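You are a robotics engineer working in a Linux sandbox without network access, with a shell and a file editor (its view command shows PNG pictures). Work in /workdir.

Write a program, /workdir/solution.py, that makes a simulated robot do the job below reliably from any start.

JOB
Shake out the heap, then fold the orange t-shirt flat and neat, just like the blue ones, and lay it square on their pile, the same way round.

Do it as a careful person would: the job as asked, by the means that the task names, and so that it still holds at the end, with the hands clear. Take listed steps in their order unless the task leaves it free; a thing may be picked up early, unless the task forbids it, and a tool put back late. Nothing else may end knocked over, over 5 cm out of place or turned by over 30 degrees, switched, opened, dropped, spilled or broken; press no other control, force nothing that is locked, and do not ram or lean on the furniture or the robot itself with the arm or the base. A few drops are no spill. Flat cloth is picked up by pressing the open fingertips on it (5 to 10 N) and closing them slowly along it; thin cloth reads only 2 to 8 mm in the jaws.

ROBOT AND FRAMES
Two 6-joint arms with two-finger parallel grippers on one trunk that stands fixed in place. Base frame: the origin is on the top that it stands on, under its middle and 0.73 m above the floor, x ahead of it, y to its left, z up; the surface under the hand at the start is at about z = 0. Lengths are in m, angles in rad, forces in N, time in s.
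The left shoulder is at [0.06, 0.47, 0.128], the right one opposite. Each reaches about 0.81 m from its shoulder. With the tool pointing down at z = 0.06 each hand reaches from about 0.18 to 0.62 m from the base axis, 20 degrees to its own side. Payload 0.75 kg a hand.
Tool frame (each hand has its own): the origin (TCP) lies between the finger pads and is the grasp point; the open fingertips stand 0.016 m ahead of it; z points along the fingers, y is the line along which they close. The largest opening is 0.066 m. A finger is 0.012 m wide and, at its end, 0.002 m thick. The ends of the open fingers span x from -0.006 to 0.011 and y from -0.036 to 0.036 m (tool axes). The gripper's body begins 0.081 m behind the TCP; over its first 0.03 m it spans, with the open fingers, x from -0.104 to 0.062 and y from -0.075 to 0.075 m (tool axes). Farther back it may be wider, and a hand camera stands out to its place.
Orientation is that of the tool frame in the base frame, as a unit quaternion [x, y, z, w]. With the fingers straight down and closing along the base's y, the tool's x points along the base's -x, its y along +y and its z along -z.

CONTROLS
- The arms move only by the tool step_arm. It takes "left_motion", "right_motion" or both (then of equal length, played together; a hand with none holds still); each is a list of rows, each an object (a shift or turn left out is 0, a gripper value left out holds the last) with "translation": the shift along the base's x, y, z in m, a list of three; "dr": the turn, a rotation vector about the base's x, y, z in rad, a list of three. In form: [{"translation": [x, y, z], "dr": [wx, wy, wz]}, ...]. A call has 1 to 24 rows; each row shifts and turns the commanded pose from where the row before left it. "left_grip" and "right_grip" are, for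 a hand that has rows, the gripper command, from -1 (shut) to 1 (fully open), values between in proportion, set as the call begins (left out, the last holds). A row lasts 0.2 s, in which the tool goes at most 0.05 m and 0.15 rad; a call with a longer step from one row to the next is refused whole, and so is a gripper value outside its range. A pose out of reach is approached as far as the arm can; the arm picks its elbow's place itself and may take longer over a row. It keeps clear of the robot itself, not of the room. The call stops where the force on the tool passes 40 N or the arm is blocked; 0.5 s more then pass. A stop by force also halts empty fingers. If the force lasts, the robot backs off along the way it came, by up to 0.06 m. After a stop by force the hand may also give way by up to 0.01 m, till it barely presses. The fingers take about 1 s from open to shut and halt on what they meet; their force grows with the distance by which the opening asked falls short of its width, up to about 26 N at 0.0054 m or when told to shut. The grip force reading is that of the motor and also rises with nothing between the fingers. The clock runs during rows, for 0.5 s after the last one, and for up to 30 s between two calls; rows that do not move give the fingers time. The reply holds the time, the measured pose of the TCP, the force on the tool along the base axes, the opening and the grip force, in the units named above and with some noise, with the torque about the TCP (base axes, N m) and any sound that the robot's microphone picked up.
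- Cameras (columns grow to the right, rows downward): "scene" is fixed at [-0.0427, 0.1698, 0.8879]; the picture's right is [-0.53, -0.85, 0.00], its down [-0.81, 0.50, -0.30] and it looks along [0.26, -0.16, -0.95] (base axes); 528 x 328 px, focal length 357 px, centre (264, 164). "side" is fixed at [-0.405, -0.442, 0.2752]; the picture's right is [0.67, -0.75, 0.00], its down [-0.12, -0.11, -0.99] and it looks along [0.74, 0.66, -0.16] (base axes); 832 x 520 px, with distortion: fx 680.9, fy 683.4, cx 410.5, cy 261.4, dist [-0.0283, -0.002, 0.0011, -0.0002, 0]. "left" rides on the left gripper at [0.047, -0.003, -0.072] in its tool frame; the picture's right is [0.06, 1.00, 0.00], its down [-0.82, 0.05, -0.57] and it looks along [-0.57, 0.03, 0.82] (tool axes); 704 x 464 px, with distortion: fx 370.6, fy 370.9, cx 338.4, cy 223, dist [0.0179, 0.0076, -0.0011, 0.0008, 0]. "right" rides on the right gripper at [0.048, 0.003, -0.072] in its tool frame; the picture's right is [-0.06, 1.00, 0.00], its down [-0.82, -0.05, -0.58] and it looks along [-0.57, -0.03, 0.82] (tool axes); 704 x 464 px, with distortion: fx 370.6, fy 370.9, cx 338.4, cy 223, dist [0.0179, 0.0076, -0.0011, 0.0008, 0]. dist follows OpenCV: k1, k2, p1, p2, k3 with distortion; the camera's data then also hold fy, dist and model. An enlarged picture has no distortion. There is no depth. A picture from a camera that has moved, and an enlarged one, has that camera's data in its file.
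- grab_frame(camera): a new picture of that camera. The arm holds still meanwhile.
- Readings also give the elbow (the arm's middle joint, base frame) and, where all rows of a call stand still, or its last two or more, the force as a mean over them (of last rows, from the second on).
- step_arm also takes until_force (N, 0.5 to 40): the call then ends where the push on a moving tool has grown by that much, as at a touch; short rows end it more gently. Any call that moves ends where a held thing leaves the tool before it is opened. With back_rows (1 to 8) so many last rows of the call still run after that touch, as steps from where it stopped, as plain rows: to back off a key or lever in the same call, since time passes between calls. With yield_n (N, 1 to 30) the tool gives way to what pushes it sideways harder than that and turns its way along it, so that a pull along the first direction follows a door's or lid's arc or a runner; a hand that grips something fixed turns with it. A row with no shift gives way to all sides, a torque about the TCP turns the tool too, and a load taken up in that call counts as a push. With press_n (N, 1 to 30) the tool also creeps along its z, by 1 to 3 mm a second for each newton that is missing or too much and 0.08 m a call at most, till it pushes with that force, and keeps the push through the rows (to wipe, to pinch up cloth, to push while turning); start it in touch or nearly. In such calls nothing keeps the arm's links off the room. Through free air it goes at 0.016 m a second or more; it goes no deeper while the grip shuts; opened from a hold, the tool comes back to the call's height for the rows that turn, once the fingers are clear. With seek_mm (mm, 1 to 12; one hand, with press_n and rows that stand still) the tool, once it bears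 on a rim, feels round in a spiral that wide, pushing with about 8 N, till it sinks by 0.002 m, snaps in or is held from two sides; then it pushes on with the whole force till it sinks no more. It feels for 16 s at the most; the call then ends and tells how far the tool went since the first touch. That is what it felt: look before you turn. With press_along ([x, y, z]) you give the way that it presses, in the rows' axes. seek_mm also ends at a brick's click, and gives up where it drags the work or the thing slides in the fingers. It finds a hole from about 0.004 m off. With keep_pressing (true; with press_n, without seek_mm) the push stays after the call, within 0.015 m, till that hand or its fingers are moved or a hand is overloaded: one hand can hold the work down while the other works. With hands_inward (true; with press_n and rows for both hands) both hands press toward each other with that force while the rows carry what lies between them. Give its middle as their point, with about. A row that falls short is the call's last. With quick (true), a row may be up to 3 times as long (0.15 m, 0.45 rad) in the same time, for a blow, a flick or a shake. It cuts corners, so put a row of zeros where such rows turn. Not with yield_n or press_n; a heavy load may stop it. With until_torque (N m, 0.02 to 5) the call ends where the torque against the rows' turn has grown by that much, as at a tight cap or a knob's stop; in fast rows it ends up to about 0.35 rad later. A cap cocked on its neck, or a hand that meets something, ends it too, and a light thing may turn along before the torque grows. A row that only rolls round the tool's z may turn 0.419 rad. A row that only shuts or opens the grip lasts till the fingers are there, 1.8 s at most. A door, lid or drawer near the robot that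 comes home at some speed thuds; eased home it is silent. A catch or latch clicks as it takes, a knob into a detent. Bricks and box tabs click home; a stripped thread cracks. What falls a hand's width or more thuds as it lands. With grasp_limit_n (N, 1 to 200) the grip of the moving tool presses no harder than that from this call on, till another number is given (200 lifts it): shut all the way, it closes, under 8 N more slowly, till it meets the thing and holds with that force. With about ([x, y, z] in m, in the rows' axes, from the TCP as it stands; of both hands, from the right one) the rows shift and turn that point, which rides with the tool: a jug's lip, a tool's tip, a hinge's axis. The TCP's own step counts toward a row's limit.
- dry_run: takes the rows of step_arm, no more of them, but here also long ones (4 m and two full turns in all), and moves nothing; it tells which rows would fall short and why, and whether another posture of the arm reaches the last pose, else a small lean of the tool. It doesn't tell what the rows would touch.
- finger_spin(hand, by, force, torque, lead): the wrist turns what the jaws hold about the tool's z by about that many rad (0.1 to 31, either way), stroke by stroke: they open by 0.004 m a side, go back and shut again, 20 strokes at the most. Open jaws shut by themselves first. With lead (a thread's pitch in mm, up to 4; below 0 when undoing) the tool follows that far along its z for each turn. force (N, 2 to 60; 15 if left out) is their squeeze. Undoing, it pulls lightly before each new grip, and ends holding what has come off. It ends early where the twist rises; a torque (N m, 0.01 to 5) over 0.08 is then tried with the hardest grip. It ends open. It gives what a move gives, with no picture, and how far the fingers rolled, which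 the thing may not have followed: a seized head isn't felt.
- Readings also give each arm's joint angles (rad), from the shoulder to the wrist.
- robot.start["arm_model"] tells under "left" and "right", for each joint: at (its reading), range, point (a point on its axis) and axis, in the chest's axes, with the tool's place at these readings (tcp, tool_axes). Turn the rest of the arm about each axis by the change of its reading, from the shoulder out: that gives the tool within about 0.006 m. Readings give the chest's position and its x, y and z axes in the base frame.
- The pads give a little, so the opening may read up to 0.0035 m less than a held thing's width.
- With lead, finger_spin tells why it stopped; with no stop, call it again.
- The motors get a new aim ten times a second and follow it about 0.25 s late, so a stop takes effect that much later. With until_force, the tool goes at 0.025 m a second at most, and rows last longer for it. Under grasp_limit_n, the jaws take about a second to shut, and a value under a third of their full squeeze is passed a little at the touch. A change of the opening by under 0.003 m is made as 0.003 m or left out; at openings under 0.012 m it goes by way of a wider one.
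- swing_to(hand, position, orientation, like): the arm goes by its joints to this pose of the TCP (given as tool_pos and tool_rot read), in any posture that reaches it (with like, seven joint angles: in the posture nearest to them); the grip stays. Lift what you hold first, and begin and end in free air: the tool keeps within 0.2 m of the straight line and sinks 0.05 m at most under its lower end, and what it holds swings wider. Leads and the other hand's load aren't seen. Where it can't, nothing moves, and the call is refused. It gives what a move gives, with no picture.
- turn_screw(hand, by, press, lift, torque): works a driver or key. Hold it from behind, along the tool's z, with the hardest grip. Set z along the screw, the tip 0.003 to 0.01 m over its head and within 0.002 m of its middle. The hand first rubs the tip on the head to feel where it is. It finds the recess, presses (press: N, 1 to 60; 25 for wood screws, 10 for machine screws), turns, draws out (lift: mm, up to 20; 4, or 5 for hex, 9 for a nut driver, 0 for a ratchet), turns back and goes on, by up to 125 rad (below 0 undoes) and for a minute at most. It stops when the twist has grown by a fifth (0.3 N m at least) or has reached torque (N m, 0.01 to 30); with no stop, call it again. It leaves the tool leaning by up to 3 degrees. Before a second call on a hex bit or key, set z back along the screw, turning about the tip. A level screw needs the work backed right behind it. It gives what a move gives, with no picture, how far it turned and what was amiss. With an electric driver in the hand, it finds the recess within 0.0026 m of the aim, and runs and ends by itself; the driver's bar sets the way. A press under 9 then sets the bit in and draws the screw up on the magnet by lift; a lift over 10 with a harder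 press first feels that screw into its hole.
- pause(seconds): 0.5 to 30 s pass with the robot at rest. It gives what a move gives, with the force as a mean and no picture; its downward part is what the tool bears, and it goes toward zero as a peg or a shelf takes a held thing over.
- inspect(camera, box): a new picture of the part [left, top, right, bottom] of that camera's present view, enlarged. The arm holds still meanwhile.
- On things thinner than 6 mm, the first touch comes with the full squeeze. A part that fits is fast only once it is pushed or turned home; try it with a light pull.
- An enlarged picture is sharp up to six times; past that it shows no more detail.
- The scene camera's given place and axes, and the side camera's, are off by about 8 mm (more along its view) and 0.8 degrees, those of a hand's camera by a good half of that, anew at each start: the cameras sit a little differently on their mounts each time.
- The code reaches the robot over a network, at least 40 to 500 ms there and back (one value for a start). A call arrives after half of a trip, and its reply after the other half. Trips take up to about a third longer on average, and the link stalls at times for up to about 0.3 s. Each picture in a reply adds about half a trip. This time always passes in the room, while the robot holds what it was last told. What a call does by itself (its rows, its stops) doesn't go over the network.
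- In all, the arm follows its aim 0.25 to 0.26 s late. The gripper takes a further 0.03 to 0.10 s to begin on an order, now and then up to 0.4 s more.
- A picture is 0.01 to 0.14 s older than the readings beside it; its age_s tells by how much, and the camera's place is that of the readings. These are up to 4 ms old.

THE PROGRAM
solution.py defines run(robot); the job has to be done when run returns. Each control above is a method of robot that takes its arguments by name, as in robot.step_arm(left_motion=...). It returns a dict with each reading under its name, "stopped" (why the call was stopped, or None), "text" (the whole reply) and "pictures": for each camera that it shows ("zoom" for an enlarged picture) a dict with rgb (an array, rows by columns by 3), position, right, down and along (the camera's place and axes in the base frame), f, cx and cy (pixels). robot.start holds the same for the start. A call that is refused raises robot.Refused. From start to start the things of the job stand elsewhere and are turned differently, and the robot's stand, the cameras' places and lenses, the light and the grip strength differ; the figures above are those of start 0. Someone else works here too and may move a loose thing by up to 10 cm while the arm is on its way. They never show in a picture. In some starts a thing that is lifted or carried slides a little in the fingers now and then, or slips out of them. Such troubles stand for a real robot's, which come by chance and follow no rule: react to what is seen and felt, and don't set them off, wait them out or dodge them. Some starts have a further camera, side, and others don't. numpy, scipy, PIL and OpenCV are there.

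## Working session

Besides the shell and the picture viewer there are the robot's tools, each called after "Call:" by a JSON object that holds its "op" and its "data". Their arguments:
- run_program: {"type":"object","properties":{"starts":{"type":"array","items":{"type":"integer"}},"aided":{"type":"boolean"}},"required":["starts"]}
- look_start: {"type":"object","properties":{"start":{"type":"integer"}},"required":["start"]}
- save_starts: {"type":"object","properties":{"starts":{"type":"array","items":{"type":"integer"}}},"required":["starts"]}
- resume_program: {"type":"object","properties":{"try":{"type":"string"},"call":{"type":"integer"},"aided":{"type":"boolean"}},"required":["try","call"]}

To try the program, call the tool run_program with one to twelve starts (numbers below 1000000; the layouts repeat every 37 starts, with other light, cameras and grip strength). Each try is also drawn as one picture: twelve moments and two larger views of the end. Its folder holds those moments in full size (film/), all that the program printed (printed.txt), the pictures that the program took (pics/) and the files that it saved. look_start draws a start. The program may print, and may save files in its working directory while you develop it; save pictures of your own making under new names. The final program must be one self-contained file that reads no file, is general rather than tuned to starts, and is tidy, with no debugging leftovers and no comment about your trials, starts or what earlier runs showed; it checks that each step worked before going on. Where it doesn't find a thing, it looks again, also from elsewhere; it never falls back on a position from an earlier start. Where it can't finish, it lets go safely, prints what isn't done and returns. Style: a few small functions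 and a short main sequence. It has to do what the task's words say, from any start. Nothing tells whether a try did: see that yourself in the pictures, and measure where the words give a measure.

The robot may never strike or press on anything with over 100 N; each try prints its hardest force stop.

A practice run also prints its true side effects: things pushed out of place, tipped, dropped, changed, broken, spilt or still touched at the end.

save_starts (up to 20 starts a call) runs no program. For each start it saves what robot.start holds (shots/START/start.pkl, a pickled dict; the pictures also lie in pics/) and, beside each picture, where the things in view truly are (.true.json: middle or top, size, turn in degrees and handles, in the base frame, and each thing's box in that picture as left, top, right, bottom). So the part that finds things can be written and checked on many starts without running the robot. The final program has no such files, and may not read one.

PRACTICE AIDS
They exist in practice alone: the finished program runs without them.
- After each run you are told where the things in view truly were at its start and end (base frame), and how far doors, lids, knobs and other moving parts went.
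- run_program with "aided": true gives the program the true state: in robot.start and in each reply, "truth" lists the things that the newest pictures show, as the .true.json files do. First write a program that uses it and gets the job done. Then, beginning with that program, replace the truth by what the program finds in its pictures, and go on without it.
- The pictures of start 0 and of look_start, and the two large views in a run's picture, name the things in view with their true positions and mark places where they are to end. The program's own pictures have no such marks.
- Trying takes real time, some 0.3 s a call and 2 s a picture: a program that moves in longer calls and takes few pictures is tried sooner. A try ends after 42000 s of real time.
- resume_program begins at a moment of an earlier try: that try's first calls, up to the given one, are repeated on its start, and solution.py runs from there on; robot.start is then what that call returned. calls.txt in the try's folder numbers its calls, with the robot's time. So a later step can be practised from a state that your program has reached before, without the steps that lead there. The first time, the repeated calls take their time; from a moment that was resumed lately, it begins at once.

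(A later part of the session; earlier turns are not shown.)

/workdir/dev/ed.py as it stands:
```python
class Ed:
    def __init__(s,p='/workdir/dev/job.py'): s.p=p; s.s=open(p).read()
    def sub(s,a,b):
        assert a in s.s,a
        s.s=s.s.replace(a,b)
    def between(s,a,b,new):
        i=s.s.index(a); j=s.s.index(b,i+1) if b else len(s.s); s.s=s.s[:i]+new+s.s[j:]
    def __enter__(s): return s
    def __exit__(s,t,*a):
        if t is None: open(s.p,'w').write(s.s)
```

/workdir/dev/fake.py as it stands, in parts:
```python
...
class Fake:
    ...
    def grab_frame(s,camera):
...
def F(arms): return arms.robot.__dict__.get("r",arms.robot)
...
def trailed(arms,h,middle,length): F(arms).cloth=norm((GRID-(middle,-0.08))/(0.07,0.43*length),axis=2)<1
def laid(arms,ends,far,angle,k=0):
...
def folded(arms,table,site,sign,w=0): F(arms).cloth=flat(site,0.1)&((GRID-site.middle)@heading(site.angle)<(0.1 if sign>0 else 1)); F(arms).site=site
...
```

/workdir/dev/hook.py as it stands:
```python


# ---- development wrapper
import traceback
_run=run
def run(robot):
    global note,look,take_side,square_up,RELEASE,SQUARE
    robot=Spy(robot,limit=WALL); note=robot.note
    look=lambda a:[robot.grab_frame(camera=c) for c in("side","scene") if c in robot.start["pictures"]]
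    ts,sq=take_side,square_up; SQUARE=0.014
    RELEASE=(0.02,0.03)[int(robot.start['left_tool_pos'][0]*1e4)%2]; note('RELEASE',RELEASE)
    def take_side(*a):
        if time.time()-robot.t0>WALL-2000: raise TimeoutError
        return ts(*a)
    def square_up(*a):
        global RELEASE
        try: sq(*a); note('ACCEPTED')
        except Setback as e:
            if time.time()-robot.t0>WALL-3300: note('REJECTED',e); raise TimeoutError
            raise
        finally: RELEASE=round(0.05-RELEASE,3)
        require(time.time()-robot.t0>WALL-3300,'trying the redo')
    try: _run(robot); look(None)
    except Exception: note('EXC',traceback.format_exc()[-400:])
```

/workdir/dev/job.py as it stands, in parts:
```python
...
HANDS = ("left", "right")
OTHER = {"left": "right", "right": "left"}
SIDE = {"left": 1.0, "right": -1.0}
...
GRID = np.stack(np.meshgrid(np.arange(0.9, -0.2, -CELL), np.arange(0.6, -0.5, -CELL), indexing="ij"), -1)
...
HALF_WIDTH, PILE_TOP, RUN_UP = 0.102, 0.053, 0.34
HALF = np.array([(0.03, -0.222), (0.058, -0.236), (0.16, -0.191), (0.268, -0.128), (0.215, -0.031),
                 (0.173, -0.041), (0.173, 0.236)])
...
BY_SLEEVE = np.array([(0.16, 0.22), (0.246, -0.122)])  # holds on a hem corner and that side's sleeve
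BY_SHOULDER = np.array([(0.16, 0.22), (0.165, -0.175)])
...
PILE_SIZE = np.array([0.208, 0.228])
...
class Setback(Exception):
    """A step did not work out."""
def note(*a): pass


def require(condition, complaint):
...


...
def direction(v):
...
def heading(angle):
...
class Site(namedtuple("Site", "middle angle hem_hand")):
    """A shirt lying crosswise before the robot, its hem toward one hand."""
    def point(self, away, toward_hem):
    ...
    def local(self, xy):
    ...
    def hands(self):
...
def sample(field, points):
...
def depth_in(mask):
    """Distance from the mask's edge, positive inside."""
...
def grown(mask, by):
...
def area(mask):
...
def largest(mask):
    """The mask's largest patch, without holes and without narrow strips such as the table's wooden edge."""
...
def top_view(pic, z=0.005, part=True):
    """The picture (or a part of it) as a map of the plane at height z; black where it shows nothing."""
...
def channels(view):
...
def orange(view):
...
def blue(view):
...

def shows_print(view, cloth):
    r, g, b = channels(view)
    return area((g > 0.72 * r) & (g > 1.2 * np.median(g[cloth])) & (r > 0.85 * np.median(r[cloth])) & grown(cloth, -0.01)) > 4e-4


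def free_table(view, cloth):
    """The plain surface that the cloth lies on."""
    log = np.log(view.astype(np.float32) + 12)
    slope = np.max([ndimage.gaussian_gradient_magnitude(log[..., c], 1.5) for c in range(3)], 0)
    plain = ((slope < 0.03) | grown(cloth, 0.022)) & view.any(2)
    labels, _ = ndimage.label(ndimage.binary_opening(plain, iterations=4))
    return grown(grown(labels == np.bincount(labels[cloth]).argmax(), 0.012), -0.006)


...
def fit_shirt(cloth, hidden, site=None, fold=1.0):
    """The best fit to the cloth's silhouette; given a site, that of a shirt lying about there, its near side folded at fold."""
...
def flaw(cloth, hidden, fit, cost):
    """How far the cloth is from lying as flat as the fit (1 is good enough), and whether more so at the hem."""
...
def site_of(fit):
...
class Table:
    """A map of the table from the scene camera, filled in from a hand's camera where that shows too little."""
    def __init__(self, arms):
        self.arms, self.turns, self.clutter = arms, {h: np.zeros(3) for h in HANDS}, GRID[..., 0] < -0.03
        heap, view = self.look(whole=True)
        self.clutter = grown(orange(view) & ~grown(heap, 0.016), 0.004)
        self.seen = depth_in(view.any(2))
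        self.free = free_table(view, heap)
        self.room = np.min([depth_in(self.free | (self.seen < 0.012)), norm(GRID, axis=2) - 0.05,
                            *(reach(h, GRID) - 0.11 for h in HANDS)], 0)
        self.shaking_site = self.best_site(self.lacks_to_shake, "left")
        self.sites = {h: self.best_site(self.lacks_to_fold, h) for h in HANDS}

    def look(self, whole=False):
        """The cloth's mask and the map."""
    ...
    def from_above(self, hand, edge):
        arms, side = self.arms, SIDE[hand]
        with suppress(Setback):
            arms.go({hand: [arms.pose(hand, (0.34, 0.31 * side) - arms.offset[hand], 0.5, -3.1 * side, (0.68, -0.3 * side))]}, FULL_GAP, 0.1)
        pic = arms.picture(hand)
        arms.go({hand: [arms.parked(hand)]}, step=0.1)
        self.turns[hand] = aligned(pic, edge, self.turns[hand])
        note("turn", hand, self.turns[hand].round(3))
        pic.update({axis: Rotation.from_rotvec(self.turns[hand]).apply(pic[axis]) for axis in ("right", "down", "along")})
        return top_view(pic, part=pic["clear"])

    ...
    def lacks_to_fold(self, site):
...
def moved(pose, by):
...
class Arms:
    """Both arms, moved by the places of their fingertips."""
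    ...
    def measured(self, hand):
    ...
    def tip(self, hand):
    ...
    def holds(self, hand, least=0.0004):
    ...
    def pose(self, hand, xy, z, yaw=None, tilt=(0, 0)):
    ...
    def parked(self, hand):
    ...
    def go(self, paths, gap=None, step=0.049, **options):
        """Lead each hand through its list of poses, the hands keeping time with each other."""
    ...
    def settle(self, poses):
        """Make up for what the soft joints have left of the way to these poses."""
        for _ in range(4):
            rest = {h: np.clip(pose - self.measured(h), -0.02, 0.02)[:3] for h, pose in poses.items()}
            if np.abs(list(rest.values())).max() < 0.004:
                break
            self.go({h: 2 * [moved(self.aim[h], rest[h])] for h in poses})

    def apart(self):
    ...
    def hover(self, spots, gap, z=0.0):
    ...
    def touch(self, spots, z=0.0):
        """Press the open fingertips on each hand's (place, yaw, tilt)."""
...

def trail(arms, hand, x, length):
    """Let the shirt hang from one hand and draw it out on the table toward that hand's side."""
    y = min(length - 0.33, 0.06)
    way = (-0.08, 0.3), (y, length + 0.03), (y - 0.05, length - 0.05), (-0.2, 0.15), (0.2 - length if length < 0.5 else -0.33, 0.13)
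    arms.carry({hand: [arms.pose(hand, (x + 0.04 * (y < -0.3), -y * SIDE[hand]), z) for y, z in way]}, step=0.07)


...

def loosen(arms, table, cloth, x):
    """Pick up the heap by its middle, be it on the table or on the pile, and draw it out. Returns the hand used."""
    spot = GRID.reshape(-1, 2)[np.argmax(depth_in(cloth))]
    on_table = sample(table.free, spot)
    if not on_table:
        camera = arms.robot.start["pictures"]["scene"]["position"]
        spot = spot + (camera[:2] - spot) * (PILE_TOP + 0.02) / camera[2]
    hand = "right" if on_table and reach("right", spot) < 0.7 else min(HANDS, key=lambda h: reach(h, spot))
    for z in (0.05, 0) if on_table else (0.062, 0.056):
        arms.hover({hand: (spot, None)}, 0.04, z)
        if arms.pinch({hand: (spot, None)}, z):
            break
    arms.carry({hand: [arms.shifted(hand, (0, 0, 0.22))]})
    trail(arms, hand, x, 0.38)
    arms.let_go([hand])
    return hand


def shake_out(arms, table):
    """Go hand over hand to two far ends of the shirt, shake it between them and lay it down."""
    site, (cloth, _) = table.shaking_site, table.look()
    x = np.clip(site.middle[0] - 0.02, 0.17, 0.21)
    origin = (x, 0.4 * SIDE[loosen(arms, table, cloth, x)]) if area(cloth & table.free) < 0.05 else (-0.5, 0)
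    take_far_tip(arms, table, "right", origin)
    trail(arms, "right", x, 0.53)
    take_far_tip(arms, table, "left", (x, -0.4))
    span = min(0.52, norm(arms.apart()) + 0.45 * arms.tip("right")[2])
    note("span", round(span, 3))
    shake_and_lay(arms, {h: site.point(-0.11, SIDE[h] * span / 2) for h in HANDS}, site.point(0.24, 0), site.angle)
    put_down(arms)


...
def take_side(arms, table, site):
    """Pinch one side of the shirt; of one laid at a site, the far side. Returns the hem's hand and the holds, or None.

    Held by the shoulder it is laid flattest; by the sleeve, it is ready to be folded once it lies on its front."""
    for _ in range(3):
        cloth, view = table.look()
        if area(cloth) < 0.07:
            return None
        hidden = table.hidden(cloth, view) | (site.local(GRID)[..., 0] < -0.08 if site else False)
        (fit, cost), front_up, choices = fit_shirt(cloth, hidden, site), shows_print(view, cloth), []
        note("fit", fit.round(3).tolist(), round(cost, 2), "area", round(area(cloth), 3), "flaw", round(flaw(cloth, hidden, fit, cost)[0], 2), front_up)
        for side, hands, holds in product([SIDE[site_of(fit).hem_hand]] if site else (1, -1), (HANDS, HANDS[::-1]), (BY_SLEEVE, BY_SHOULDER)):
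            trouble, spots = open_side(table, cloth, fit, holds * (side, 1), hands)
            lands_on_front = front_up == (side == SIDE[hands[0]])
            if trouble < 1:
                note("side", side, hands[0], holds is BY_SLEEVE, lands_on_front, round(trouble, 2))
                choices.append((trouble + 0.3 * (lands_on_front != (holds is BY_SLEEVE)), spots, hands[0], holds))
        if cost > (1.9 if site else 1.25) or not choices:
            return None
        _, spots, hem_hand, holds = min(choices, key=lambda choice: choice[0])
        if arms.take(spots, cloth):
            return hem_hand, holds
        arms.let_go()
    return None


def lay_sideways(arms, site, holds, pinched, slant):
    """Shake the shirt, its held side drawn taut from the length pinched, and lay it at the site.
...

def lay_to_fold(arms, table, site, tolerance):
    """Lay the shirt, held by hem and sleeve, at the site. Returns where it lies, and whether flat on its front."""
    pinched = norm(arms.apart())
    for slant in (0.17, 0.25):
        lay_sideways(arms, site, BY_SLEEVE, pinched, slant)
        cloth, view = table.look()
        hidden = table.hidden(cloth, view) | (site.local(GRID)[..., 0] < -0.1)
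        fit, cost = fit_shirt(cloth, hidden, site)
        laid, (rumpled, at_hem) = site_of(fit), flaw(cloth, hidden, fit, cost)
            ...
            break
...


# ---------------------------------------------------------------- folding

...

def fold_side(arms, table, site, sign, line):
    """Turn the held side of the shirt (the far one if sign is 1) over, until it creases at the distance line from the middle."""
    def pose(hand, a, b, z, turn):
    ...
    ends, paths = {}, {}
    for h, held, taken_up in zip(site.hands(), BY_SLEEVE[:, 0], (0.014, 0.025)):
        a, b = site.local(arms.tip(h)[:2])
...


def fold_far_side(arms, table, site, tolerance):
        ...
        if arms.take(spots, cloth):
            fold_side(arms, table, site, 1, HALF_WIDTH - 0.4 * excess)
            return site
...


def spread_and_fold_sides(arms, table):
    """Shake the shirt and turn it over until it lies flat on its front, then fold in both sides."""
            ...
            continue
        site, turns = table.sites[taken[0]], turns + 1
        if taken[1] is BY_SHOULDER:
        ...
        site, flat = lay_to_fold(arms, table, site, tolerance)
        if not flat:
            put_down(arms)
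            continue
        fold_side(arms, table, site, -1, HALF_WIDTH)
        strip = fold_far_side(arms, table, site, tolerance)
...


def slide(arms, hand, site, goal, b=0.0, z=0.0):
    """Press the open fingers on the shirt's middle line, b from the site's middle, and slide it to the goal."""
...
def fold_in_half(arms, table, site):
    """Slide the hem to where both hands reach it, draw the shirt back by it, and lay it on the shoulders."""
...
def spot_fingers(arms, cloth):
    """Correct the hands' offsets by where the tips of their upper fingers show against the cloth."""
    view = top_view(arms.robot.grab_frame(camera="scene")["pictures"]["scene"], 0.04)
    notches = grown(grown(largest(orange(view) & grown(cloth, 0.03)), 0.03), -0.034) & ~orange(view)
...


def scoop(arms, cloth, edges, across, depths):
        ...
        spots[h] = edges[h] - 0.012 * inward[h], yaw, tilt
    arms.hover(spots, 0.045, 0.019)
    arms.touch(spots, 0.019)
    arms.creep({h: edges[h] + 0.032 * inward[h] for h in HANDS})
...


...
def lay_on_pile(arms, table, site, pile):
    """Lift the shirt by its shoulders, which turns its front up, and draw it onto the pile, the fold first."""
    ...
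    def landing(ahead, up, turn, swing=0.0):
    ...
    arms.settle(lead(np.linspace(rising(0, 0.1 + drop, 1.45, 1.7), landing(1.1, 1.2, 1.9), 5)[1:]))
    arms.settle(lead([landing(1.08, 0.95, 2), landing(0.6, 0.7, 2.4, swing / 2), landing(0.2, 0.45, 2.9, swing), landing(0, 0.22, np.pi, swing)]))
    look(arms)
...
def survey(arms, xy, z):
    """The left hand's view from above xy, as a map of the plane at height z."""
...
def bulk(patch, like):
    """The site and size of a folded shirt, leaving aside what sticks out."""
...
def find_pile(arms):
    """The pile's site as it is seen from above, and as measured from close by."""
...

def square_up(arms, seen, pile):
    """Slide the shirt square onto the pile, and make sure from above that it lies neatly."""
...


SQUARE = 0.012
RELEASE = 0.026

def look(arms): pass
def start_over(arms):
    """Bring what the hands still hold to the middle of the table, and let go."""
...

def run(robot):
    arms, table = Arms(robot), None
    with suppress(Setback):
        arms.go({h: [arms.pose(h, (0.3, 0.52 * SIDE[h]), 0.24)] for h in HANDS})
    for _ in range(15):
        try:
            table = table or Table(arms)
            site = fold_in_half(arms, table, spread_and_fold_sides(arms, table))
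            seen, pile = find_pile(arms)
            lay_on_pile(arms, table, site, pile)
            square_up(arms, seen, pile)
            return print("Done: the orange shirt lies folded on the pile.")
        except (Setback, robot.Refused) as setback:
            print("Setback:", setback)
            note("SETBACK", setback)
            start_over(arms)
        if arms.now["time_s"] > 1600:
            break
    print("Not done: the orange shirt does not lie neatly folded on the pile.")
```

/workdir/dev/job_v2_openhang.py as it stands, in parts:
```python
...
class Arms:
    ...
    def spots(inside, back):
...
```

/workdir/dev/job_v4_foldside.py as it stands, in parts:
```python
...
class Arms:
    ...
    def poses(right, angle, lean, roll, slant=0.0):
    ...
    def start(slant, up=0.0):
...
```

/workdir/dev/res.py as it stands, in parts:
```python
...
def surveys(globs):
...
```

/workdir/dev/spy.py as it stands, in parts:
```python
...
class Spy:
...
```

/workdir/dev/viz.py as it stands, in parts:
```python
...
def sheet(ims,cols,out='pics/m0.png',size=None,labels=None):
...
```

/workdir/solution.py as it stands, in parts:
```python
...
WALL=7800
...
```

View /workdir/pics/m0.png

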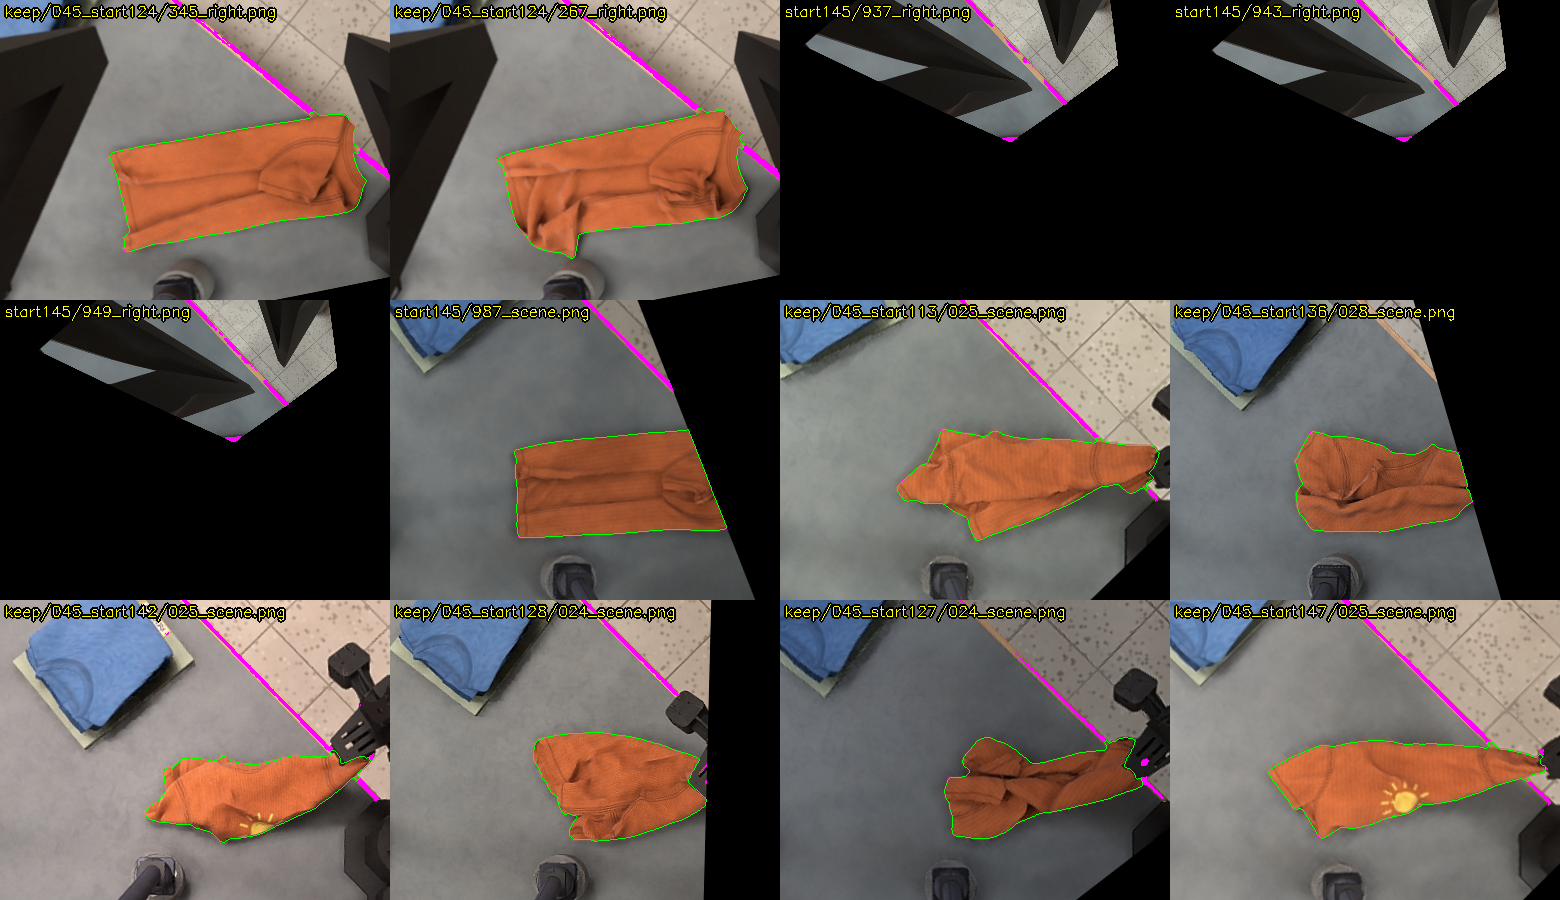

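```bash
cd /workdir; PYTHONPATH=dev python3 - <<'E'
from ed import Ed
with Ed() as e:
    e.between('def shows_print(view, cloth):','def free_table','''def chest_print(view, cloth):
    r, g, b = channels(view)
    return (g > 0.72 * r) & (g > 1.2 * np.median(g[cloth])) & (r > 0.85 * np.median(r[cloth])) & grown(cloth, -0.01)


def shows_print(view, cloth):
    return area(chest_print(view, cloth)) > 4e-4


def wrinkles(view, plain):
    """How much the shading varies over these plain parts of the cloth."""
    fine, coarse = (ndimage.gaussian_filter(np.log(channels(view)[1] + 1) * plain, s) / ndimage.gaussian_filter(plain + 1e-6, s) for s in (1.2, 6))
    return np.std((fine - coarse)[plain])


''')
    e.sub('''        for _ in range(4):
            rest = {h: np.clip(pose - self.measured(h), -0.02, 0.02)[:3] for h, pose in poses.items()}
            if np.abs(list(rest.values())).max() < 0.004:
                break
            self.go({h: 2 * [moved(self.aim[h], rest[h])] for h in poses})
''','''        with suppress(Setback):
            for _ in range(4):
                rest = {h: np.clip(pose - self.measured(h), -0.02, 0.02)[:3] for h, pose in poses.items()}
                if np.abs(list(rest.values())).max() < 0.004 or any(norm(self.now[h + "_ft_force"]) > 30 for h in poses):
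                    break
                self.go({h: 2 * [moved(self.aim[h], rest[h])] for h in poses})
''')
    e.sub('''Held by the shoulder it is laid flattest; by the sleeve, it is ready to be folded once it lies on its front."""''','''Held by the shoulder it is laid flatter than by the sleeve."""''')
    e.sub('''            if trouble < 1:
''','''            rolled_up = site and norm(spots["left"][0] - spots["right"][0]) < norm(holds[0] - holds[1]) - 0.06
            if trouble < 1 and not rolled_up:
''')
    e.sub("trouble + 0.3 * (lands_on_front != (holds is BY_SLEEVE))","trouble + 0.3 * (holds is BY_SLEEVE) - 0.12 * lands_on_front")
    e.between('def lay_to_fold(','# ---------------------------------------------------------------- folding','''def lay_to_fold(arms, table, site, holds, tolerance):
    """Lay the shirt, held by one side, at the site. Returns where it lies, and whether flat on its front."""
    pinched, slant = norm(arms.apart()), 0.17 if holds is BY_SLEEVE else 0.03
    for _ in range(2):
        lay_sideways(arms, site, holds, pinched, slant)
        cloth, view = table.look()
        hidden = table.hidden(cloth, view) | (site.local(GRID)[..., 0] < -0.1)
        fit, cost = fit_shirt(cloth, hidden, site)
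        laid, (rumpled, at_hem) = site_of(fit), flaw(cloth, hidden, fit, cost)
        astray = max(norm(laid.local(arms.tip(h)[:2]) - (0.02 - a, b)) for h, (a, b) in zip(laid.hands(), holds))
        note("laid", fit.round(3).tolist(), round(cost, 2), "s", slant, "flaw", round(rumpled, 2), "astray", round(astray, 3), "print", shows_print(view, cloth), "apart", round(norm(arms.apart()), 3))
        foldable = astray < 0.075 and pinched > norm(holds[0] - holds[1]) - 0.015 - 0.02 * tolerance and not shows_print(view, cloth)
        if not foldable or not tolerance < rumpled < 2.5:
            break
        slant += -0.06 if at_hem else 0.08
    return laid, foldable and rumpled < tolerance


''')
    e.sub("def fold_side(arms, table, site, sign, line):","def fold_side(arms, table, site, holds, sign, line):")
    e.sub("zip(site.hands(), BY_SLEEVE[:, 0], (0.014, 0.025))","zip(site.hands(), holds[:, 0], (0.014, 0.025 if holds is BY_SLEEVE else 0.014))")
    e.sub("fold_side(arms, table, site, 1, HALF","fold_side(arms, table, site, BY_SLEEVE, 1, HALF")
    e.between("        site, turns = table.sites[taken[0]], turns + 1","        if not flat:",'''        (hem_hand, holds), turns = taken, turns + 1
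        site, flat = lay_to_fold(arms, table, table.sites[hem_hand], holds, tolerance)
''')
    e.sub("fold_side(arms, table, site, -1, HALF_WIDTH)","fold_side(arms, table, site, holds, -1, HALF_WIDTH)")
    e.sub("landing(0, 0.22, np.pi, swing)]))","landing(0, 0.33 if swing else 0.22, np.pi, swing)]))")
    e.between('def square_up(','SQUARE = ','''def square_up(arms, seen, pile, misses):
    """Make sure from above that the shirt lies neatly on the pile, sliding it if need be; its first miss is added to misses."""
    for slides in range(3):
        view = survey(arms, seen.middle, PILE_TOP + 0.015)
        arms.go({"left": [arms.parked("left")]}, step=0.1)
        cloth = grown(grown(largest(orange(view)), 0.06), -0.06)  # with the print, which may show pale
        require(area(cloth) > 0.03 and shows_print(view, cloth), "the shirt does not lie face up on the pile")
        site, size = bulk(cloth, seen)
        shift, turn, sun = site.middle - seen.middle, site.angle - seen.angle, chest_print(view, cloth)
        sticks_out, off_middle = np.max(abs(site.local(GRID[cloth])) - size / 2), norm(site.local(GRID[sun].mean(0)) - (0, 0.072))
        rumpled = wrinkles(view, grown(cloth, -0.016) & ~grown(sun, 0.008) & (norm(GRID - site.point(0, -0.11), axis=2) > 0.08))
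        off_edges = max(abs(seen.local(site.middle)) + abs(size - PILE_SIZE) / 2) + 0.05 * abs(turn)
        note("result", seen.local(site.middle).round(3), round(turn, 3), size.round(3), "out %.3f fill %.2f wr %.3f mid %.3f edge %.3f blue %.4f" % (sticks_out, area(cloth) / size.prod(), rumpled, off_middle, off_edges, area(largest(blue(view)))))
        look(arms)
        if not slides:
            misses.append(np.clip([*shift, turn], (-0.02, -0.02, -0.1), (0.02, 0.02, 0.1)))
        require(sticks_out < 0.016 and rumpled < 0.038 and off_middle < 0.017 and area(cloth) > 0.9 * size.prod() and all(abs(size - PILE_SIZE) < 0.02),
                "the shirt on the pile is not neat")
        if off_edges < 0.02 + 0.0015 * slides and area(largest(blue(view))) < 0.009:
            return
        if slides < 2:
            beyond = 0.019 * heading(direction(shift))  # the arm and the layers both give
            slide(arms, "left", Site(pile.middle + shift, pile.angle + turn, "right"), Site(pile.middle - beyond, pile.angle, "right"), z=PILE_TOP + 0.006)
    raise Setback("the shirt is not square on the pile")


''')
    e.sub("SQUARE = 0.012\nRELEASE = 0.026","RELEASE = 0.02")
    e.between("def run(robot):",None,'''def run(robot):
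    arms, table, misses, setbacks = Arms(robot), None, [np.zeros(3)], []
    with suppress(Setback):
        arms.go({h: [arms.pose(h, (0.3, 0.52 * SIDE[h]), 0.24)] for h in HANDS})
    while len(setbacks) < 20 and arms.now["time_s"] < 2400:
        try:
            table = table or Table(arms)
            if len(setbacks) > 1 and setbacks[-1] == setbacks[-2]:
                loosen(arms, table)
            site = fold_in_half(arms, table, spread_and_fold_sides(arms, table))
            seen, pile = find_pile(arms)
            *shift, turn = 0.5 * np.sum(misses, 0)
            lay_on_pile(arms, table, site, Site(pile.middle - shift, pile.angle - turn, pile.hem_hand))
            square_up(arms, seen, pile, misses)
            return print("Done: the orange shirt lies folded on the pile.")
        except (Setback, robot.Refused) as setback:
            print("Setback:", setback)
            note("SETBACK", setback)
            setbacks.append(str(setback))
            start_over(arms)
    print("Not done: the orange shirt does not lie neatly folded on the pile.")
''')
    e.sub('def trail(arms, hand, x, length):','def trail(arms, table, hand, length):')
    e.sub('(x + 0.04 * (y < -0.3), -y * SIDE[hand])','(table.lane + 0.04 * (y < -0.3), -y * SIDE[hand])')
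    e.sub('''        self.sites = {h''','''        self.lane = np.clip(self.shaking_site.middle[0] - 0.02, 0.17, 0.21)  # the x along which the shirt is drawn out
        self.sites = {h''')
    e.sub('def loosen(arms, table, cloth, x):','def loosen(arms, table):')
    e.sub('np.argmax(depth_in(cloth))]\n    on_table','np.argmax(depth_in(table.look()[0]))]\n    on_table')
    e.sub('trail(arms, hand, x, 0.38)','trail(arms, table, hand, 0.38)')
    e.sub('''    x = np.clip(site.middle[0] - 0.02, 0.17, 0.21)
    origin = (x, 0.4 * SIDE[loosen(arms, table, cloth, x)])''','''    origin = (table.lane, 0.4 * SIDE[loosen(arms, table)])''')
    e.sub('trail(arms, "right", x, 0.53)','trail(arms, table, "right", 0.53)')
    e.sub('"left", (x, -0.4))','"left", (table.lane, -0.4))')
E
cat dev/fake.py | head -90
```

```text
"""Kinematic stand-in with a scripted cloth, only to catch coding errors before a slow run."""
import glob, pickle, json, sys, os, numpy as np, cv2, time
sys.path.insert(0,'/workdir/dev')
from scipy.spatial.transform import Rotation as R
import job, viz
from job import *
def ik(h,p,r):
    w=np.array(p)-r.apply([0,0,0.2])-SHOULDER[h]; b=np.arctan2(w[1],w[0]); d=norm(w)
    f=np.arctan2(np.hypot(*w[:2]),w[2])+np.arccos(min(1,d/0.606)); z=(R.from_euler('ZY',[b,f]).inv()*r).apply([0,0,1])
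    return d,np.arccos(z[2]),np.arctan2(z[1],z[0]),np.hypot(*w[:2])
class Fake:
    front=False
    class Refused(Exception): pass
    def __init__(s,n):
        s.start=pickle.load(open(f'/workdir/shots/{n}/start.pkl','rb')); s.s=dict(s.start); s.s['text']=''; s.warn=[]; s.trace={h:[] for h in HANDS}
        k=sorted(glob.glob(f'/workdir/keep/*_start{n}/002_scene.png')); v=top_view(viz.load(k[0]) if k else s.start['pictures']['scene']); s.cloth=largest(orange(v)&(GRID[...,0]>-0.03))
        s.bg=cv2.inpaint(v,grown(s.cloth,0.03).astype('u1'),5,cv2.INPAINT_NS); s.bg[~grown(v.any(2),-0.004)]=110; s.v=v
    def step_arm(s,**k):
        assert s.s['time_s']<400
        s.s=dict(s.s); m=3 if k.get('quick') else 1; ns=set()
        for h in HANDS:
            rows=k.get(h+'_motion')
            if rows is None: assert h+'_grip' not in k; continue
            assert 1<=len(rows)<=24; ns.add(len(rows)); json.dumps(k)
            for r in rows:
                d,w=np.array(r.get('translation',[0,0,0])),np.array(r.get('dr',[0,0,0.]))
                assert norm(d)<=0.05*m and norm(w)<=0.15*m,(d,w)
                p=s.s[h+'_tool_pos']=(s.s[h+'_tool_pos']+d).round(5).tolist(); rot=R.from_rotvec(w)*R.from_quat(s.s[h+'_tool_rot']); s.s[h+'_tool_rot']=rot.as_quat().tolist()
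                dd,pitch,roll,rad=ik(h,p,rot); s.trace[h].append(p); s.roll(h,p,rot)
                if not(0.15<dd<0.602 and pitch<2.15 and (abs(roll)<2.2 and pitch>0.15 or abs(np.sin(roll))*pitch<0.03) and rad>0.04): s.warn.append((s.s['time_s'],h[0],np.round([dd,pitch,roll,rad],2).tolist(),np.round(p,2).tolist()))
            if h+'_grip' in k:
                assert -1<=k[h+'_grip']<=1; s.s[h+'_finger_gap']=max(0.005,(k[h+'_grip']+1)*0.033); s.s[h+'_gripper_force']=26 if k[h+'_grip']==-1 else 0
        assert len(ns)==1; s.s['time_s']=round(s.s['time_s']+0.75+0.2*ns.pop(),1); return s.s
    def roll(s,h,p,r):
        w=np.array(p)-r.apply([0,0,0.2])-SHOULDER[h]; b=np.arctan2(w[1],w[0])
        f=np.arctan2(np.hypot(*w[:2]),w[2])+np.arccos(min(1,norm(w)/0.606)); a,pitch,c=(R.from_euler('ZY',[b,f]).inv()*r).as_euler('ZYZ')
        if pitch<0.1 or abs(a)>2.5: c+=a
        q=np.unwrap([s.s[h+'_joint angles'][6],-SIDE[h]*c])[1]; s.s[h+'_joint angles']=[-SIDE[h]*b,0,0,0,0,0,q]
        if abs(q)>2.97: s.warn.append((s.s['time_s'],h[0],'ROLL',round(q,2)))
    def grab_frame(s,camera):
        p=dict(s.start['pictures'][camera])
        if camera in HANDS:
            r=R.from_quat(s.s[camera+'_tool_rot'])*R.from_quat(s.start[camera+'_tool_rot']).inv()
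            p['position']=s.s[camera+'_tool_pos']+r.apply(p['position']-s.start[camera+'_tool_pos'])
            for a in('right','down','along'): p[a]=r.apply(p[a])
        H,W=p['rgb'].shape[:2]; u,v=np.meshgrid(np.arange(W)+.5,np.arange(H)+.5)
        d=((u-p['cx'])/p['f'])[...,None]*p['right']+((v-p['cy'])/p['f'])[...,None]*p['down']+p['along']
        P=(p['position']+d*((0.005-p['position'][2])/np.minimum(d[...,2:],-1e-3)))[...,:2]-((0.012,-0.008) if camera in HANDS else 0)
        t=s.bg.copy(); t[s.cloth]=(200,100,50); t[(norm(GRID-(0.2,0),axis=2)<0.03)&s.front]=(210,190,60); c=((GRID[0,0]-P)/CELL).astype('f4')
        p['rgb']=cv2.remap(t,c[...,1],c[...,0],cv2.INTER_LINEAR,borderMode=cv2.BORDER_REPLICATE); return {'pictures':{camera:p}}
def F(arms): return arms.robot.__dict__.get("r",arms.robot)
def after(name,fn):
    f=getattr(job,name)
    def w(*a,**k): r=f(*a,**k); fn(*a,**k); return r
    setattr(job,name,w)
def flat(site,rho): 
    th=site.angle+(0 if site.hem_hand=='left' else np.pi); return fit_depth(np.array([*site.middle,th,np.pi if site.hem_hand=='left' else 0,rho]),GRID)>0
def trailed(arms,h,middle,length): F(arms).cloth=norm((GRID-(middle,-0.08))/(0.07,0.43*length),axis=2)<1
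def laid(arms,ends,far,angle,k=0):
    fr=sys._getframe(2)
    if fr.f_code.co_name in("lay_sideways","lay2"): F(arms).cloth=flat(fr.f_locals['site'],0.3); F(arms).front=not F(arms).front; return
    H,S=np.array([0.158,0.218]),np.array([-0.25,-0.12]); hh=HANDS[F(arms).variant]; a,b=arms.tip(hh)[:2],arms.tip(OTHER[hh])[:2]
    if hh=='right': H,S=H*(-1,1),S*(-1,1)
    th=direction(b-a)-direction(S-H); n=heading(direction(S-H)+np.pi/2); n*=np.sign(n[1])
    F(arms).cloth=fit_depth(np.array([*(a-turned(H,th)),th,direction(n),n@H]),GRID)>0; F(arms).D=F(arms).cloth
def folded(arms,table,site,sign,w=0): F(arms).cloth=flat(site,0.1)&((GRID-site.middle)@heading(site.angle)<(0.1 if sign>0 else 1)); F(arms).site=site
def slid(arms,hand,site,goal,b=0,z=0):
    q=goal.local(GRID); F(arms).cloth=(abs(q[...,0])<0.1)&(abs(q[...,1])<(0.235 if b else 0.122))
after('slide',slid); after('trail',trailed); after('shake_and_lay',laid); after('fold_side',folded)
job.square_up=lambda a,s,p:(survey(a,s.middle,0.07),a.go({'left':[a.parked('left')]},step=0.1),job.slide(a,'left',p._replace(angle=p.angle+0.1),p,z=0.06))
if __name__=='__main__':
    ims=[];L=[]
    for i,n in enumerate(sys.argv[1:]):
        log=[]; job.note=lambda *a:(log.append(' '.join(map(str,a))),open('/tmp/fake.log','w').write('\n'.join(log)))
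        f=Fake(int(n.rstrip('lr'))); f.site=Site(np.zeros(2),0,'left'); f.variant=int(n[-1]=='r'); t=time.time(); job.run(f)
        print(n,'t',f.s['time_s'],'cpu',round(time.time()-t),[l for l in log if l.startswith(('SETBACK','site '+HANDS[f.variant]))],len(f.warn),list({w[0]:w for w in f.warn}.values())[:4])
        open('/tmp/fake.log','w').write('\n'.join(log))
        o=f.v[:,:,::-1].copy()
        for m,c in((f.D,(255,0,255)),(flat(f.site,0.3),(0,255,0))): o[m&~ndimage.binary_erosion(m,iterations=2)]=c
        for h,c in zip(HANDS,((255,255,0),(0,255,255))): cv2.polylines(o,[cells(np.array(f.trace[h])[:,:2])[:,::-1].copy()],False,c,1)
        ims.append(o[110:500]);L.append(n)
    viz.sheet(ims,4,'/workdir/pics/m0.png',size=(385,273),labels=L)
```

```bash
cd /workdir; PYTHONPATH=dev python3 - <<'E'
from ed import Ed
with Ed() as e:
    e.sub("arms.hover(spots, 0.045, 0.019)\n    arms.touch(spots, 0.019)","arms.hover(spots, 0.05, 0.021)\n    arms.touch(spots, 0.021)")
    e.sub('["pictures"]["scene"], 0.04)','["pictures"]["scene"], 0.044)')
with Ed('/workdir/dev/fake.py') as e:
    e.sub("def trailed(arms,h,middle,length): F(arms).cloth=norm((GRID-(middle,","def trailed(arms,table,h,length): F(arms).cloth=norm((GRID-(table.lane,")
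    e.sub("def folded(arms,table,site,sign","def folded(arms,table,site,holds,sign")
    e.sub("lambda a,s,p:","lambda a,s,p,m:")
open('/workdir/dev/hook.py','w').write('''

# ---- development wrapper
import traceback
_run=run
def run(robot):
    global note,look,take_side,square_up
    robot=Spy(robot,limit=WALL); note=robot.note
    look=lambda a:[robot.grab_frame(camera=c) for c in("side","scene") if c in robot.start["pictures"]]
    ts,sq=take_side,square_up
    def take_side(*a):
        if time.time()-robot.t0>WALL-2000: raise TimeoutError
        return ts(*a)
    def square_up(*a):
        try: sq(*a); note('ACCEPTED')
        except Setback as e:
            if time.time()-robot.t0>WALL-3000: note('REJECTED',e); raise TimeoutError
            raise
        require(time.time()-robot.t0>WALL-3000,'trying the redo')
    try: _run(robot); look(None)
    except Exception: note('EXC',traceback.format_exc()[-400:])
''')
E
timeout 200 python3 -u dev/fake.py 22l 0r; tail -30 /tmp/fake.log | cut -c1-150; cat > dev/sqt.py <<'E'
import sys; sys.path.insert(0,'/workdir/dev')
import job
from res import *
class A:
    def go(s,*a,**k): pass
    def parked(s,h): pass
job.note=lambda *a:print(name,*a[1:],end=' ')
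def sl(*a,**k): raise Setback('slide')
job.slide=sl
for name,pic,seen,l in surveys(sys.argv[1]):
    job.survey=lambda a,xy,z:top_view(pic,z)
    try: job.square_up(A(),seen,seen,[]); print('OK')
    except Setback as e: print(str(e)[-8:])
E
timeout 200 python3 dev/sqt.py '045*'; python3 dev/at.py 4 400 0.33 045_136:86,99,101,108
```

```text
Done: the orange shirt lies folded on the pile.
22l t 215.1 cpu 5 ['site left [ 0.212  0.023 -0.   ] 0.0', 'site left [ 0.206 -0.004  0.191] 0.8'] 0 []
Done: the orange shirt lies folded on the pile.
0r t 217.7 cpu 5 ['site right [ 0.206 -0.006 -0.342] 12.2'] 0 []
sight right [ 0.114 -0.292] [ 0.012 -0.008] 0.01
sight left [ 0.414 -0.054] [ 0.012 -0.01 ] 0.002
hold False 0.383
laid [0.205, -0.006, 2.801, 0.113, 1.017] 0.02 s 0.03 flaw 0.07 astray 0.001 print True apart 0.395
fit [0.205, -0.006, 2.803, 0.03, 0.99] 0.02 area 0.177 flaw 0.07 True
side -1.0 right True True 0.13
side -1.0 right False True 0.5
sight right [ 0.284 -0.266] [ 0.012 -0.006] 0.046
sight left [0.48  0.028] [ 0.012 -0.008] 0.007
hold True 0.353
laid [0.205, -0.006, 2.801, 0.113, 1.017] 0.02 s 0.17 flaw 0.07 astray 0.006 print False apart 0.363
crease -1 0.102 None {'right': 0.0, 'left': 0.0}
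fit [0.204, -0.006, 2.802, -0.006, 0.098] 0.01 area 0.135 flaw 0.07 far 0.14
sight right [ 0.284 -0.266] [ 0.012 -0.008] 0.044
sight left [0.48  0.028] [ 0.012 -0.008] 0.005
crease 1 0.103 None {'right': 0.0, 'left': 0.0}
strip [0.199 0.143] 0.0 [0.2   0.472] fill 1.0
sight left [ 0.124 -0.07 ] [ 0.012 -0.008] 0.001
sight right [ 0.274 -0.07 ] [ 0.012 -0.008] 0.001
way [-0.008 -0.568] 0.016
blue [0.534 0.183] [0.229 0.195]
blue [0.535 0.181] [0.229 0.195]
collar [np.float32(0.59), np.float32(0.66), np.float32(1.67), np.float32(0.52)]
sight left [0.682 0.206] [-0.012 -0.008] 0.006
sight left [0.682 0.206] [-0.017 -0.01 ] 0.007
sight left [0.503 0.314] [-0.009 -0.018] 0.013
pile [0.518 0.169] 61.0 seen [0.535 0.181] 1.051
packet [ 0.189 -0.142] -1.362 [0.203 0.248] fill 0.97
span 0.125 0.168 0.0
short 0.0
045_125#171 [0.007 0.018] 0.01 [0.218 0.228] out 0.010 fill 1.00 wr 0.021 mid 0.007 edge 0.019 blue 0.0000 OK
045_125#181 [-0.002 -0.005] 0.11 [0.214 0.226] out 0.009 fill 1.00 wr 0.028 mid 0.006 edge 0.011 blue 0.0000 OK
045_125#191 [ 0.001 -0.002] 0.08 [0.218 0.226] out 0.010 fill 1.00 wr 0.023 mid 0.005 edge 0.010 blue 0.0000 OK
045_136#240 [0.008 0.006] 0.1 [0.194 0.211] out 0.009 fill 1.01 wr 0.012 mid 0.007 edge 0.020 blue 0.0000 OK
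045_136#250 [ 0.003 -0.001] 0.09 [0.189 0.212] out 0.011 fill 1.01 wr 0.021 mid 0.005 edge 0.017 blue 0.0000 OK
045_138#161 [ 0.01  -0.007] 0.2 [0.201 0.211] out 0.011 fill 1.00 wr 0.019 mid 0.005 edge 0.025 blue 0.0000 slide
045_138#171 [ 0.003 -0.001] 0.19 [0.192 0.208] out 0.017 fill 1.00 wr 0.034 mid 0.003 edge 0.021 blue 0.0000 not neat
045_138#181 [ 0.001 -0.001] 0.16 [0.193 0.206] out 0.017 fill 1.00 wr 0.052 mid 0.003 edge 0.020 blue 0.0000 not neat
045_142#252 [-0.027 -0.011] -0.03 [0.211 0.208] out 0.011 fill 1.00 wr 0.030 mid 0.004 edge 0.031 blue 0.0000 slide
045_142#262 [-0.002 -0.001] -0.03 [0.207 0.209] out 0.012 fill 0.99 wr 0.090 mid 0.025 edge 0.012 blue 0.0000 not neat
045_144#148 [-0.019  0.001] -0.04 [0.212 0.221] out 0.010 fill 1.00 wr 0.030 mid 0.004 edge 0.022 blue 0.0000 slide
045_144#158 [-0.012 -0.   ] -0.04 [0.216 0.224] out 0.012 fill 1.01 wr 0.031 mid 0.005 edge 0.018 blue 0.0000 OK
045_144#168 [-0.    -0.002] -0.05 [0.218 0.223] out 0.011 fill 1.01 wr 0.033 mid 0.008 edge 0.008 blue 0.0000 OK
045_144#331 [-0.009 -0.003] -0.03 [0.205 0.227] out 0.011 fill 1.00 wr 0.027 mid 0.003 edge 0.012 blue 0.0000 OK
045_147#249 [ 0.018 -0.008] 0.06 [0.198 0.225] out 0.010 fill 1.00 wr 0.018 mid 0.008 edge 0.026 blue 0.0000 slide
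045_147#259 [-0.001 -0.002] 0.02 [0.197 0.225] out 0.012 fill 1.00 wr 0.019 mid 0.006 edge 0.008 blue 0.0000 OK
```

View /workdir/pics/m0.png

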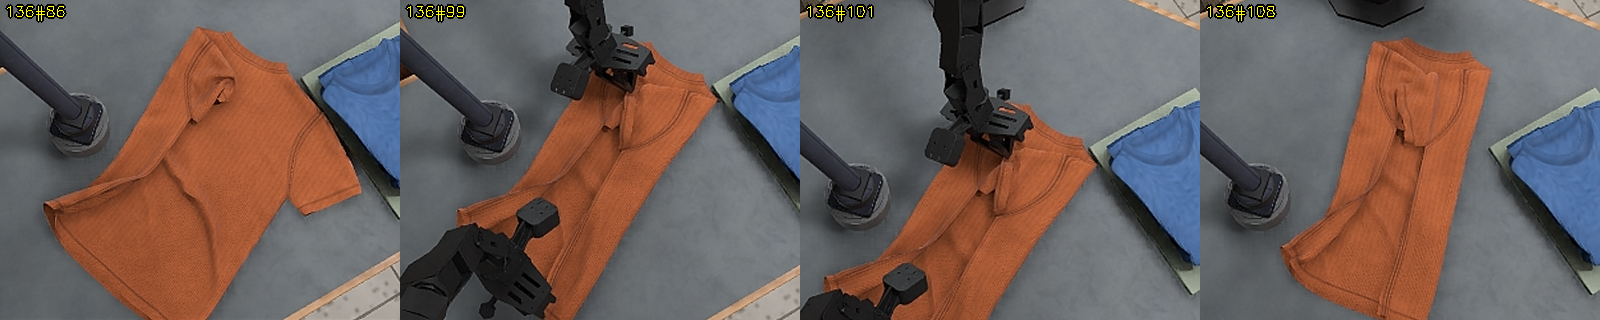

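```bash
cd /workdir; awk '/^[0-9]+ /{n=$1} n>=76&&n<=86' runs/045_start136/log.txt | grep -vE "BLUE|TRUTH|grab" | cut -c1-200; cat > dev/sites.py <<'E'
import sys; sys.path.insert(0,'/workdir/dev')
from fake import *
ims=[];L=[]
for n in sys.argv[1:]:
    f=Fake(int(n)); arms=Arms(f); arms.go({h:[arms.parked(h)] for h in HANDS}); t=Table(arms)
    for h,s in t.sites.items():
        print(n,h,s.middle.round(3),round(s.angle,2),'room hem/slv/sh',[round(float(sample(t.room,s.point(*q))),3) for q in (*BY_SLEEVE,BY_SHOULDER[1])],'cost %.1f'%(1e3*np.sum(np.maximum(list(t.lacks_to_fold(s)),0)**2)))
        o=f.bg[:,:,::-1].copy(); m=flat(s,0.16); o[m]=(50,100,200); ims.append(o[150:470,120:470]); L.append(n+h)
viz.sheet(ims,6,'/workdir/pics/m0.png',size=(280,256),labels=L)
E
timeout 200 python3 dev/sites.py 0 4 12 9 31 22; PYTHONPATH=dev python3 - <<'E'
from ed import Ed
with Ed() as e:
    e.sub("for hand, q in zip(site.hands(), BY_SLEEVE):\n            yield from (4","for hand, q in [*zip(site.hands(), BY_SLEEVE), (OTHER[site.hem_hand], BY_SHOULDER[1])]:\n            yield from (4")
E
timeout 200 python3 dev/sites.py 0 4 12 9 31 22
```

```text
76 step_arm left=19 right=19 w=2026 t=164.9 L[0.0449, 0.2005, 0.0543] F[1.4, -3.4, 4.5] q=-0.6 n=24 g=0.0029 R[0.0029, -0.1851, 0.053] F[1.4, 2.9, 4.3] q=-0.2 n=24 g=0.003
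laid [0.181, 0.003, 2.817, 0.113, 1.002] 0.13 s 0.17 flaw 0.26 astray 0.043 print False apart 0.377
78 step_arm right=10 left=10 w=2072 t=168.3 L[0.2088, 0.1522, 0.0323] F[-6.6, 6.5, 1.2] q=-1.1 n=24 g=0.0029 R[0.0416, -0.2006, 0.0353] F[-0.8, 3.4, 3.1] q=-0.6 n=24 g=0.003
crease -1 0.102 [-0.066  0.105] {'right': np.float64(-0.01), 'left': np.float64(0.01)}
80 step_arm right=3 left=3 w=2096 t=170.2 L[0.2229, 0.1457, 0.0319] F[-6.3, 6.2, 1.4] q=-1.1 n=24 g=0.0029 R[0.0266, -0.1957, 0.0362] F[2.9, 2.6, 5.2] q=-0.6 n=24 g=0.003
crease -1 0.102 [-0.046  0.102] {'right': np.float64(-0.009), 'left': np.float64(0.005)}
82 step_arm right=3 left=3 w=2121 t=172.1 L[0.2296, 0.1426, 0.0329] F[-7.6, 4.3, 2.6] q=-1.1 n=24 g=0.0029 R[0.0135, -0.192, 0.0361] F[2.2, 0.5, 4.8] q=-0.6 n=24 g=0.003
crease -1 0.102 [-0.023  0.101] {'right': np.float64(-0.005), 'left': np.float64(0.002)}
84 step_arm right=3 left=3 w=2150 t=174.0 L[0.2321, 0.1398, 0.0344] F[-2.9, -0.1, 3.3] q=-1.1 n=24 g=0.0029 R[0.0063, -0.1898, 0.0355] F[2.4, 0.2, 4.5] q=-0.5 n=24 g=0.003
85 step_arm left=12 right=12 left_grip=0.06 right_grip=0.06 quick=True w=2185 t=178.0 L[0.288, 0.432, 0.1979] F[7.6, -0.9, 4.7] q=-0.0 n=0 g=0.0347 R[0.2842, -0.4216, 0.1977] F[-6.9, -0.5, -4.1] q=-0.
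0 left [ 0.204 -0.001] 0.21 room hem/slv/sh [0.062, 0.034, 0.031] cost 1.3
0 right [ 0.206 -0.006] -0.34 room hem/slv/sh [0.026, 0.031, -0.012] cost 12.0
4 left [ 0.205 -0.   ] 0.21 room hem/slv/sh [0.08, 0.033, 0.031] cost 1.3
4 right [0.198 0.028] 0.01 room hem/slv/sh [0.024, 0.027, 0.042] cost 12.4
12 left [0.205 0.004] 0.24 room hem/slv/sh [0.037, 0.033, 0.029] cost 2.2
12 right [ 0.209 -0.024] -0.48 room hem/slv/sh [0.027, 0.029, -0.003] cost 22.1
9 left [ 0.204 -0.008] 0.23 room hem/slv/sh [0.03, 0.027, 0.027] cost 8.4
9 right [ 0.201 -0.047] -0.55 room hem/slv/sh [0.033, 0.026, -0.03] cost 56.5
31 left [ 0.201 -0.006] 0.12 room hem/slv/sh [0.034, 0.031, 0.049] cost 5.0
31 right [0.185 0.063] 0.3 room hem/slv/sh [0.047, 0.02, 0.097] cost 53.4
22 left [ 0.206 -0.004] 0.19 room hem/slv/sh [0.063, 0.034, 0.035] cost 0.8
22 right [0.208 0.011] -0.24 room hem/slv/sh [0.031, 0.05, 0.043] cost 1.3
0 left [0.204 0.001] 0.21 room hem/slv/sh [0.06, 0.034, 0.034] cost 1.4
0 right [ 0.21  -0.025] -0.5 room hem/slv/sh [0.03, 0.047, 0.027] cost 22.1
4 left [0.204 0.001] 0.21 room hem/slv/sh [0.082, 0.034, 0.034] cost 1.4
4 right [0.197 0.027] 0.03 room hem/slv/sh [0.023, 0.028, 0.041] cost 12.4
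12 left [0.203 0.005] 0.23 room hem/slv/sh [0.035, 0.033, 0.031] cost 2.5
12 right [ 0.197 -0.04 ] -0.48 room hem/slv/sh [0.024, 0.038, 0.017] cost 34.6
9 left [ 0.202 -0.002] 0.2 room hem/slv/sh [0.027, 0.03, 0.033] cost 8.5
9 right [0.177 0.074] 0.41 room hem/slv/sh [0.048, 0.018, 0.103] cost 75.5
31 left [ 0.202 -0.007] 0.12 room hem/slv/sh [0.034, 0.031, 0.047] cost 5.0
31 right [0.183 0.064] 0.31 room hem/slv/sh [0.047, 0.023, 0.1] cost 53.4
22 left [ 0.205 -0.004] 0.19 room hem/slv/sh [0.065, 0.034, 0.035] cost 0.8
22 right [0.208 0.011] -0.24 room hem/slv/sh [0.031, 0.05, 0.043] cost 1.3
```

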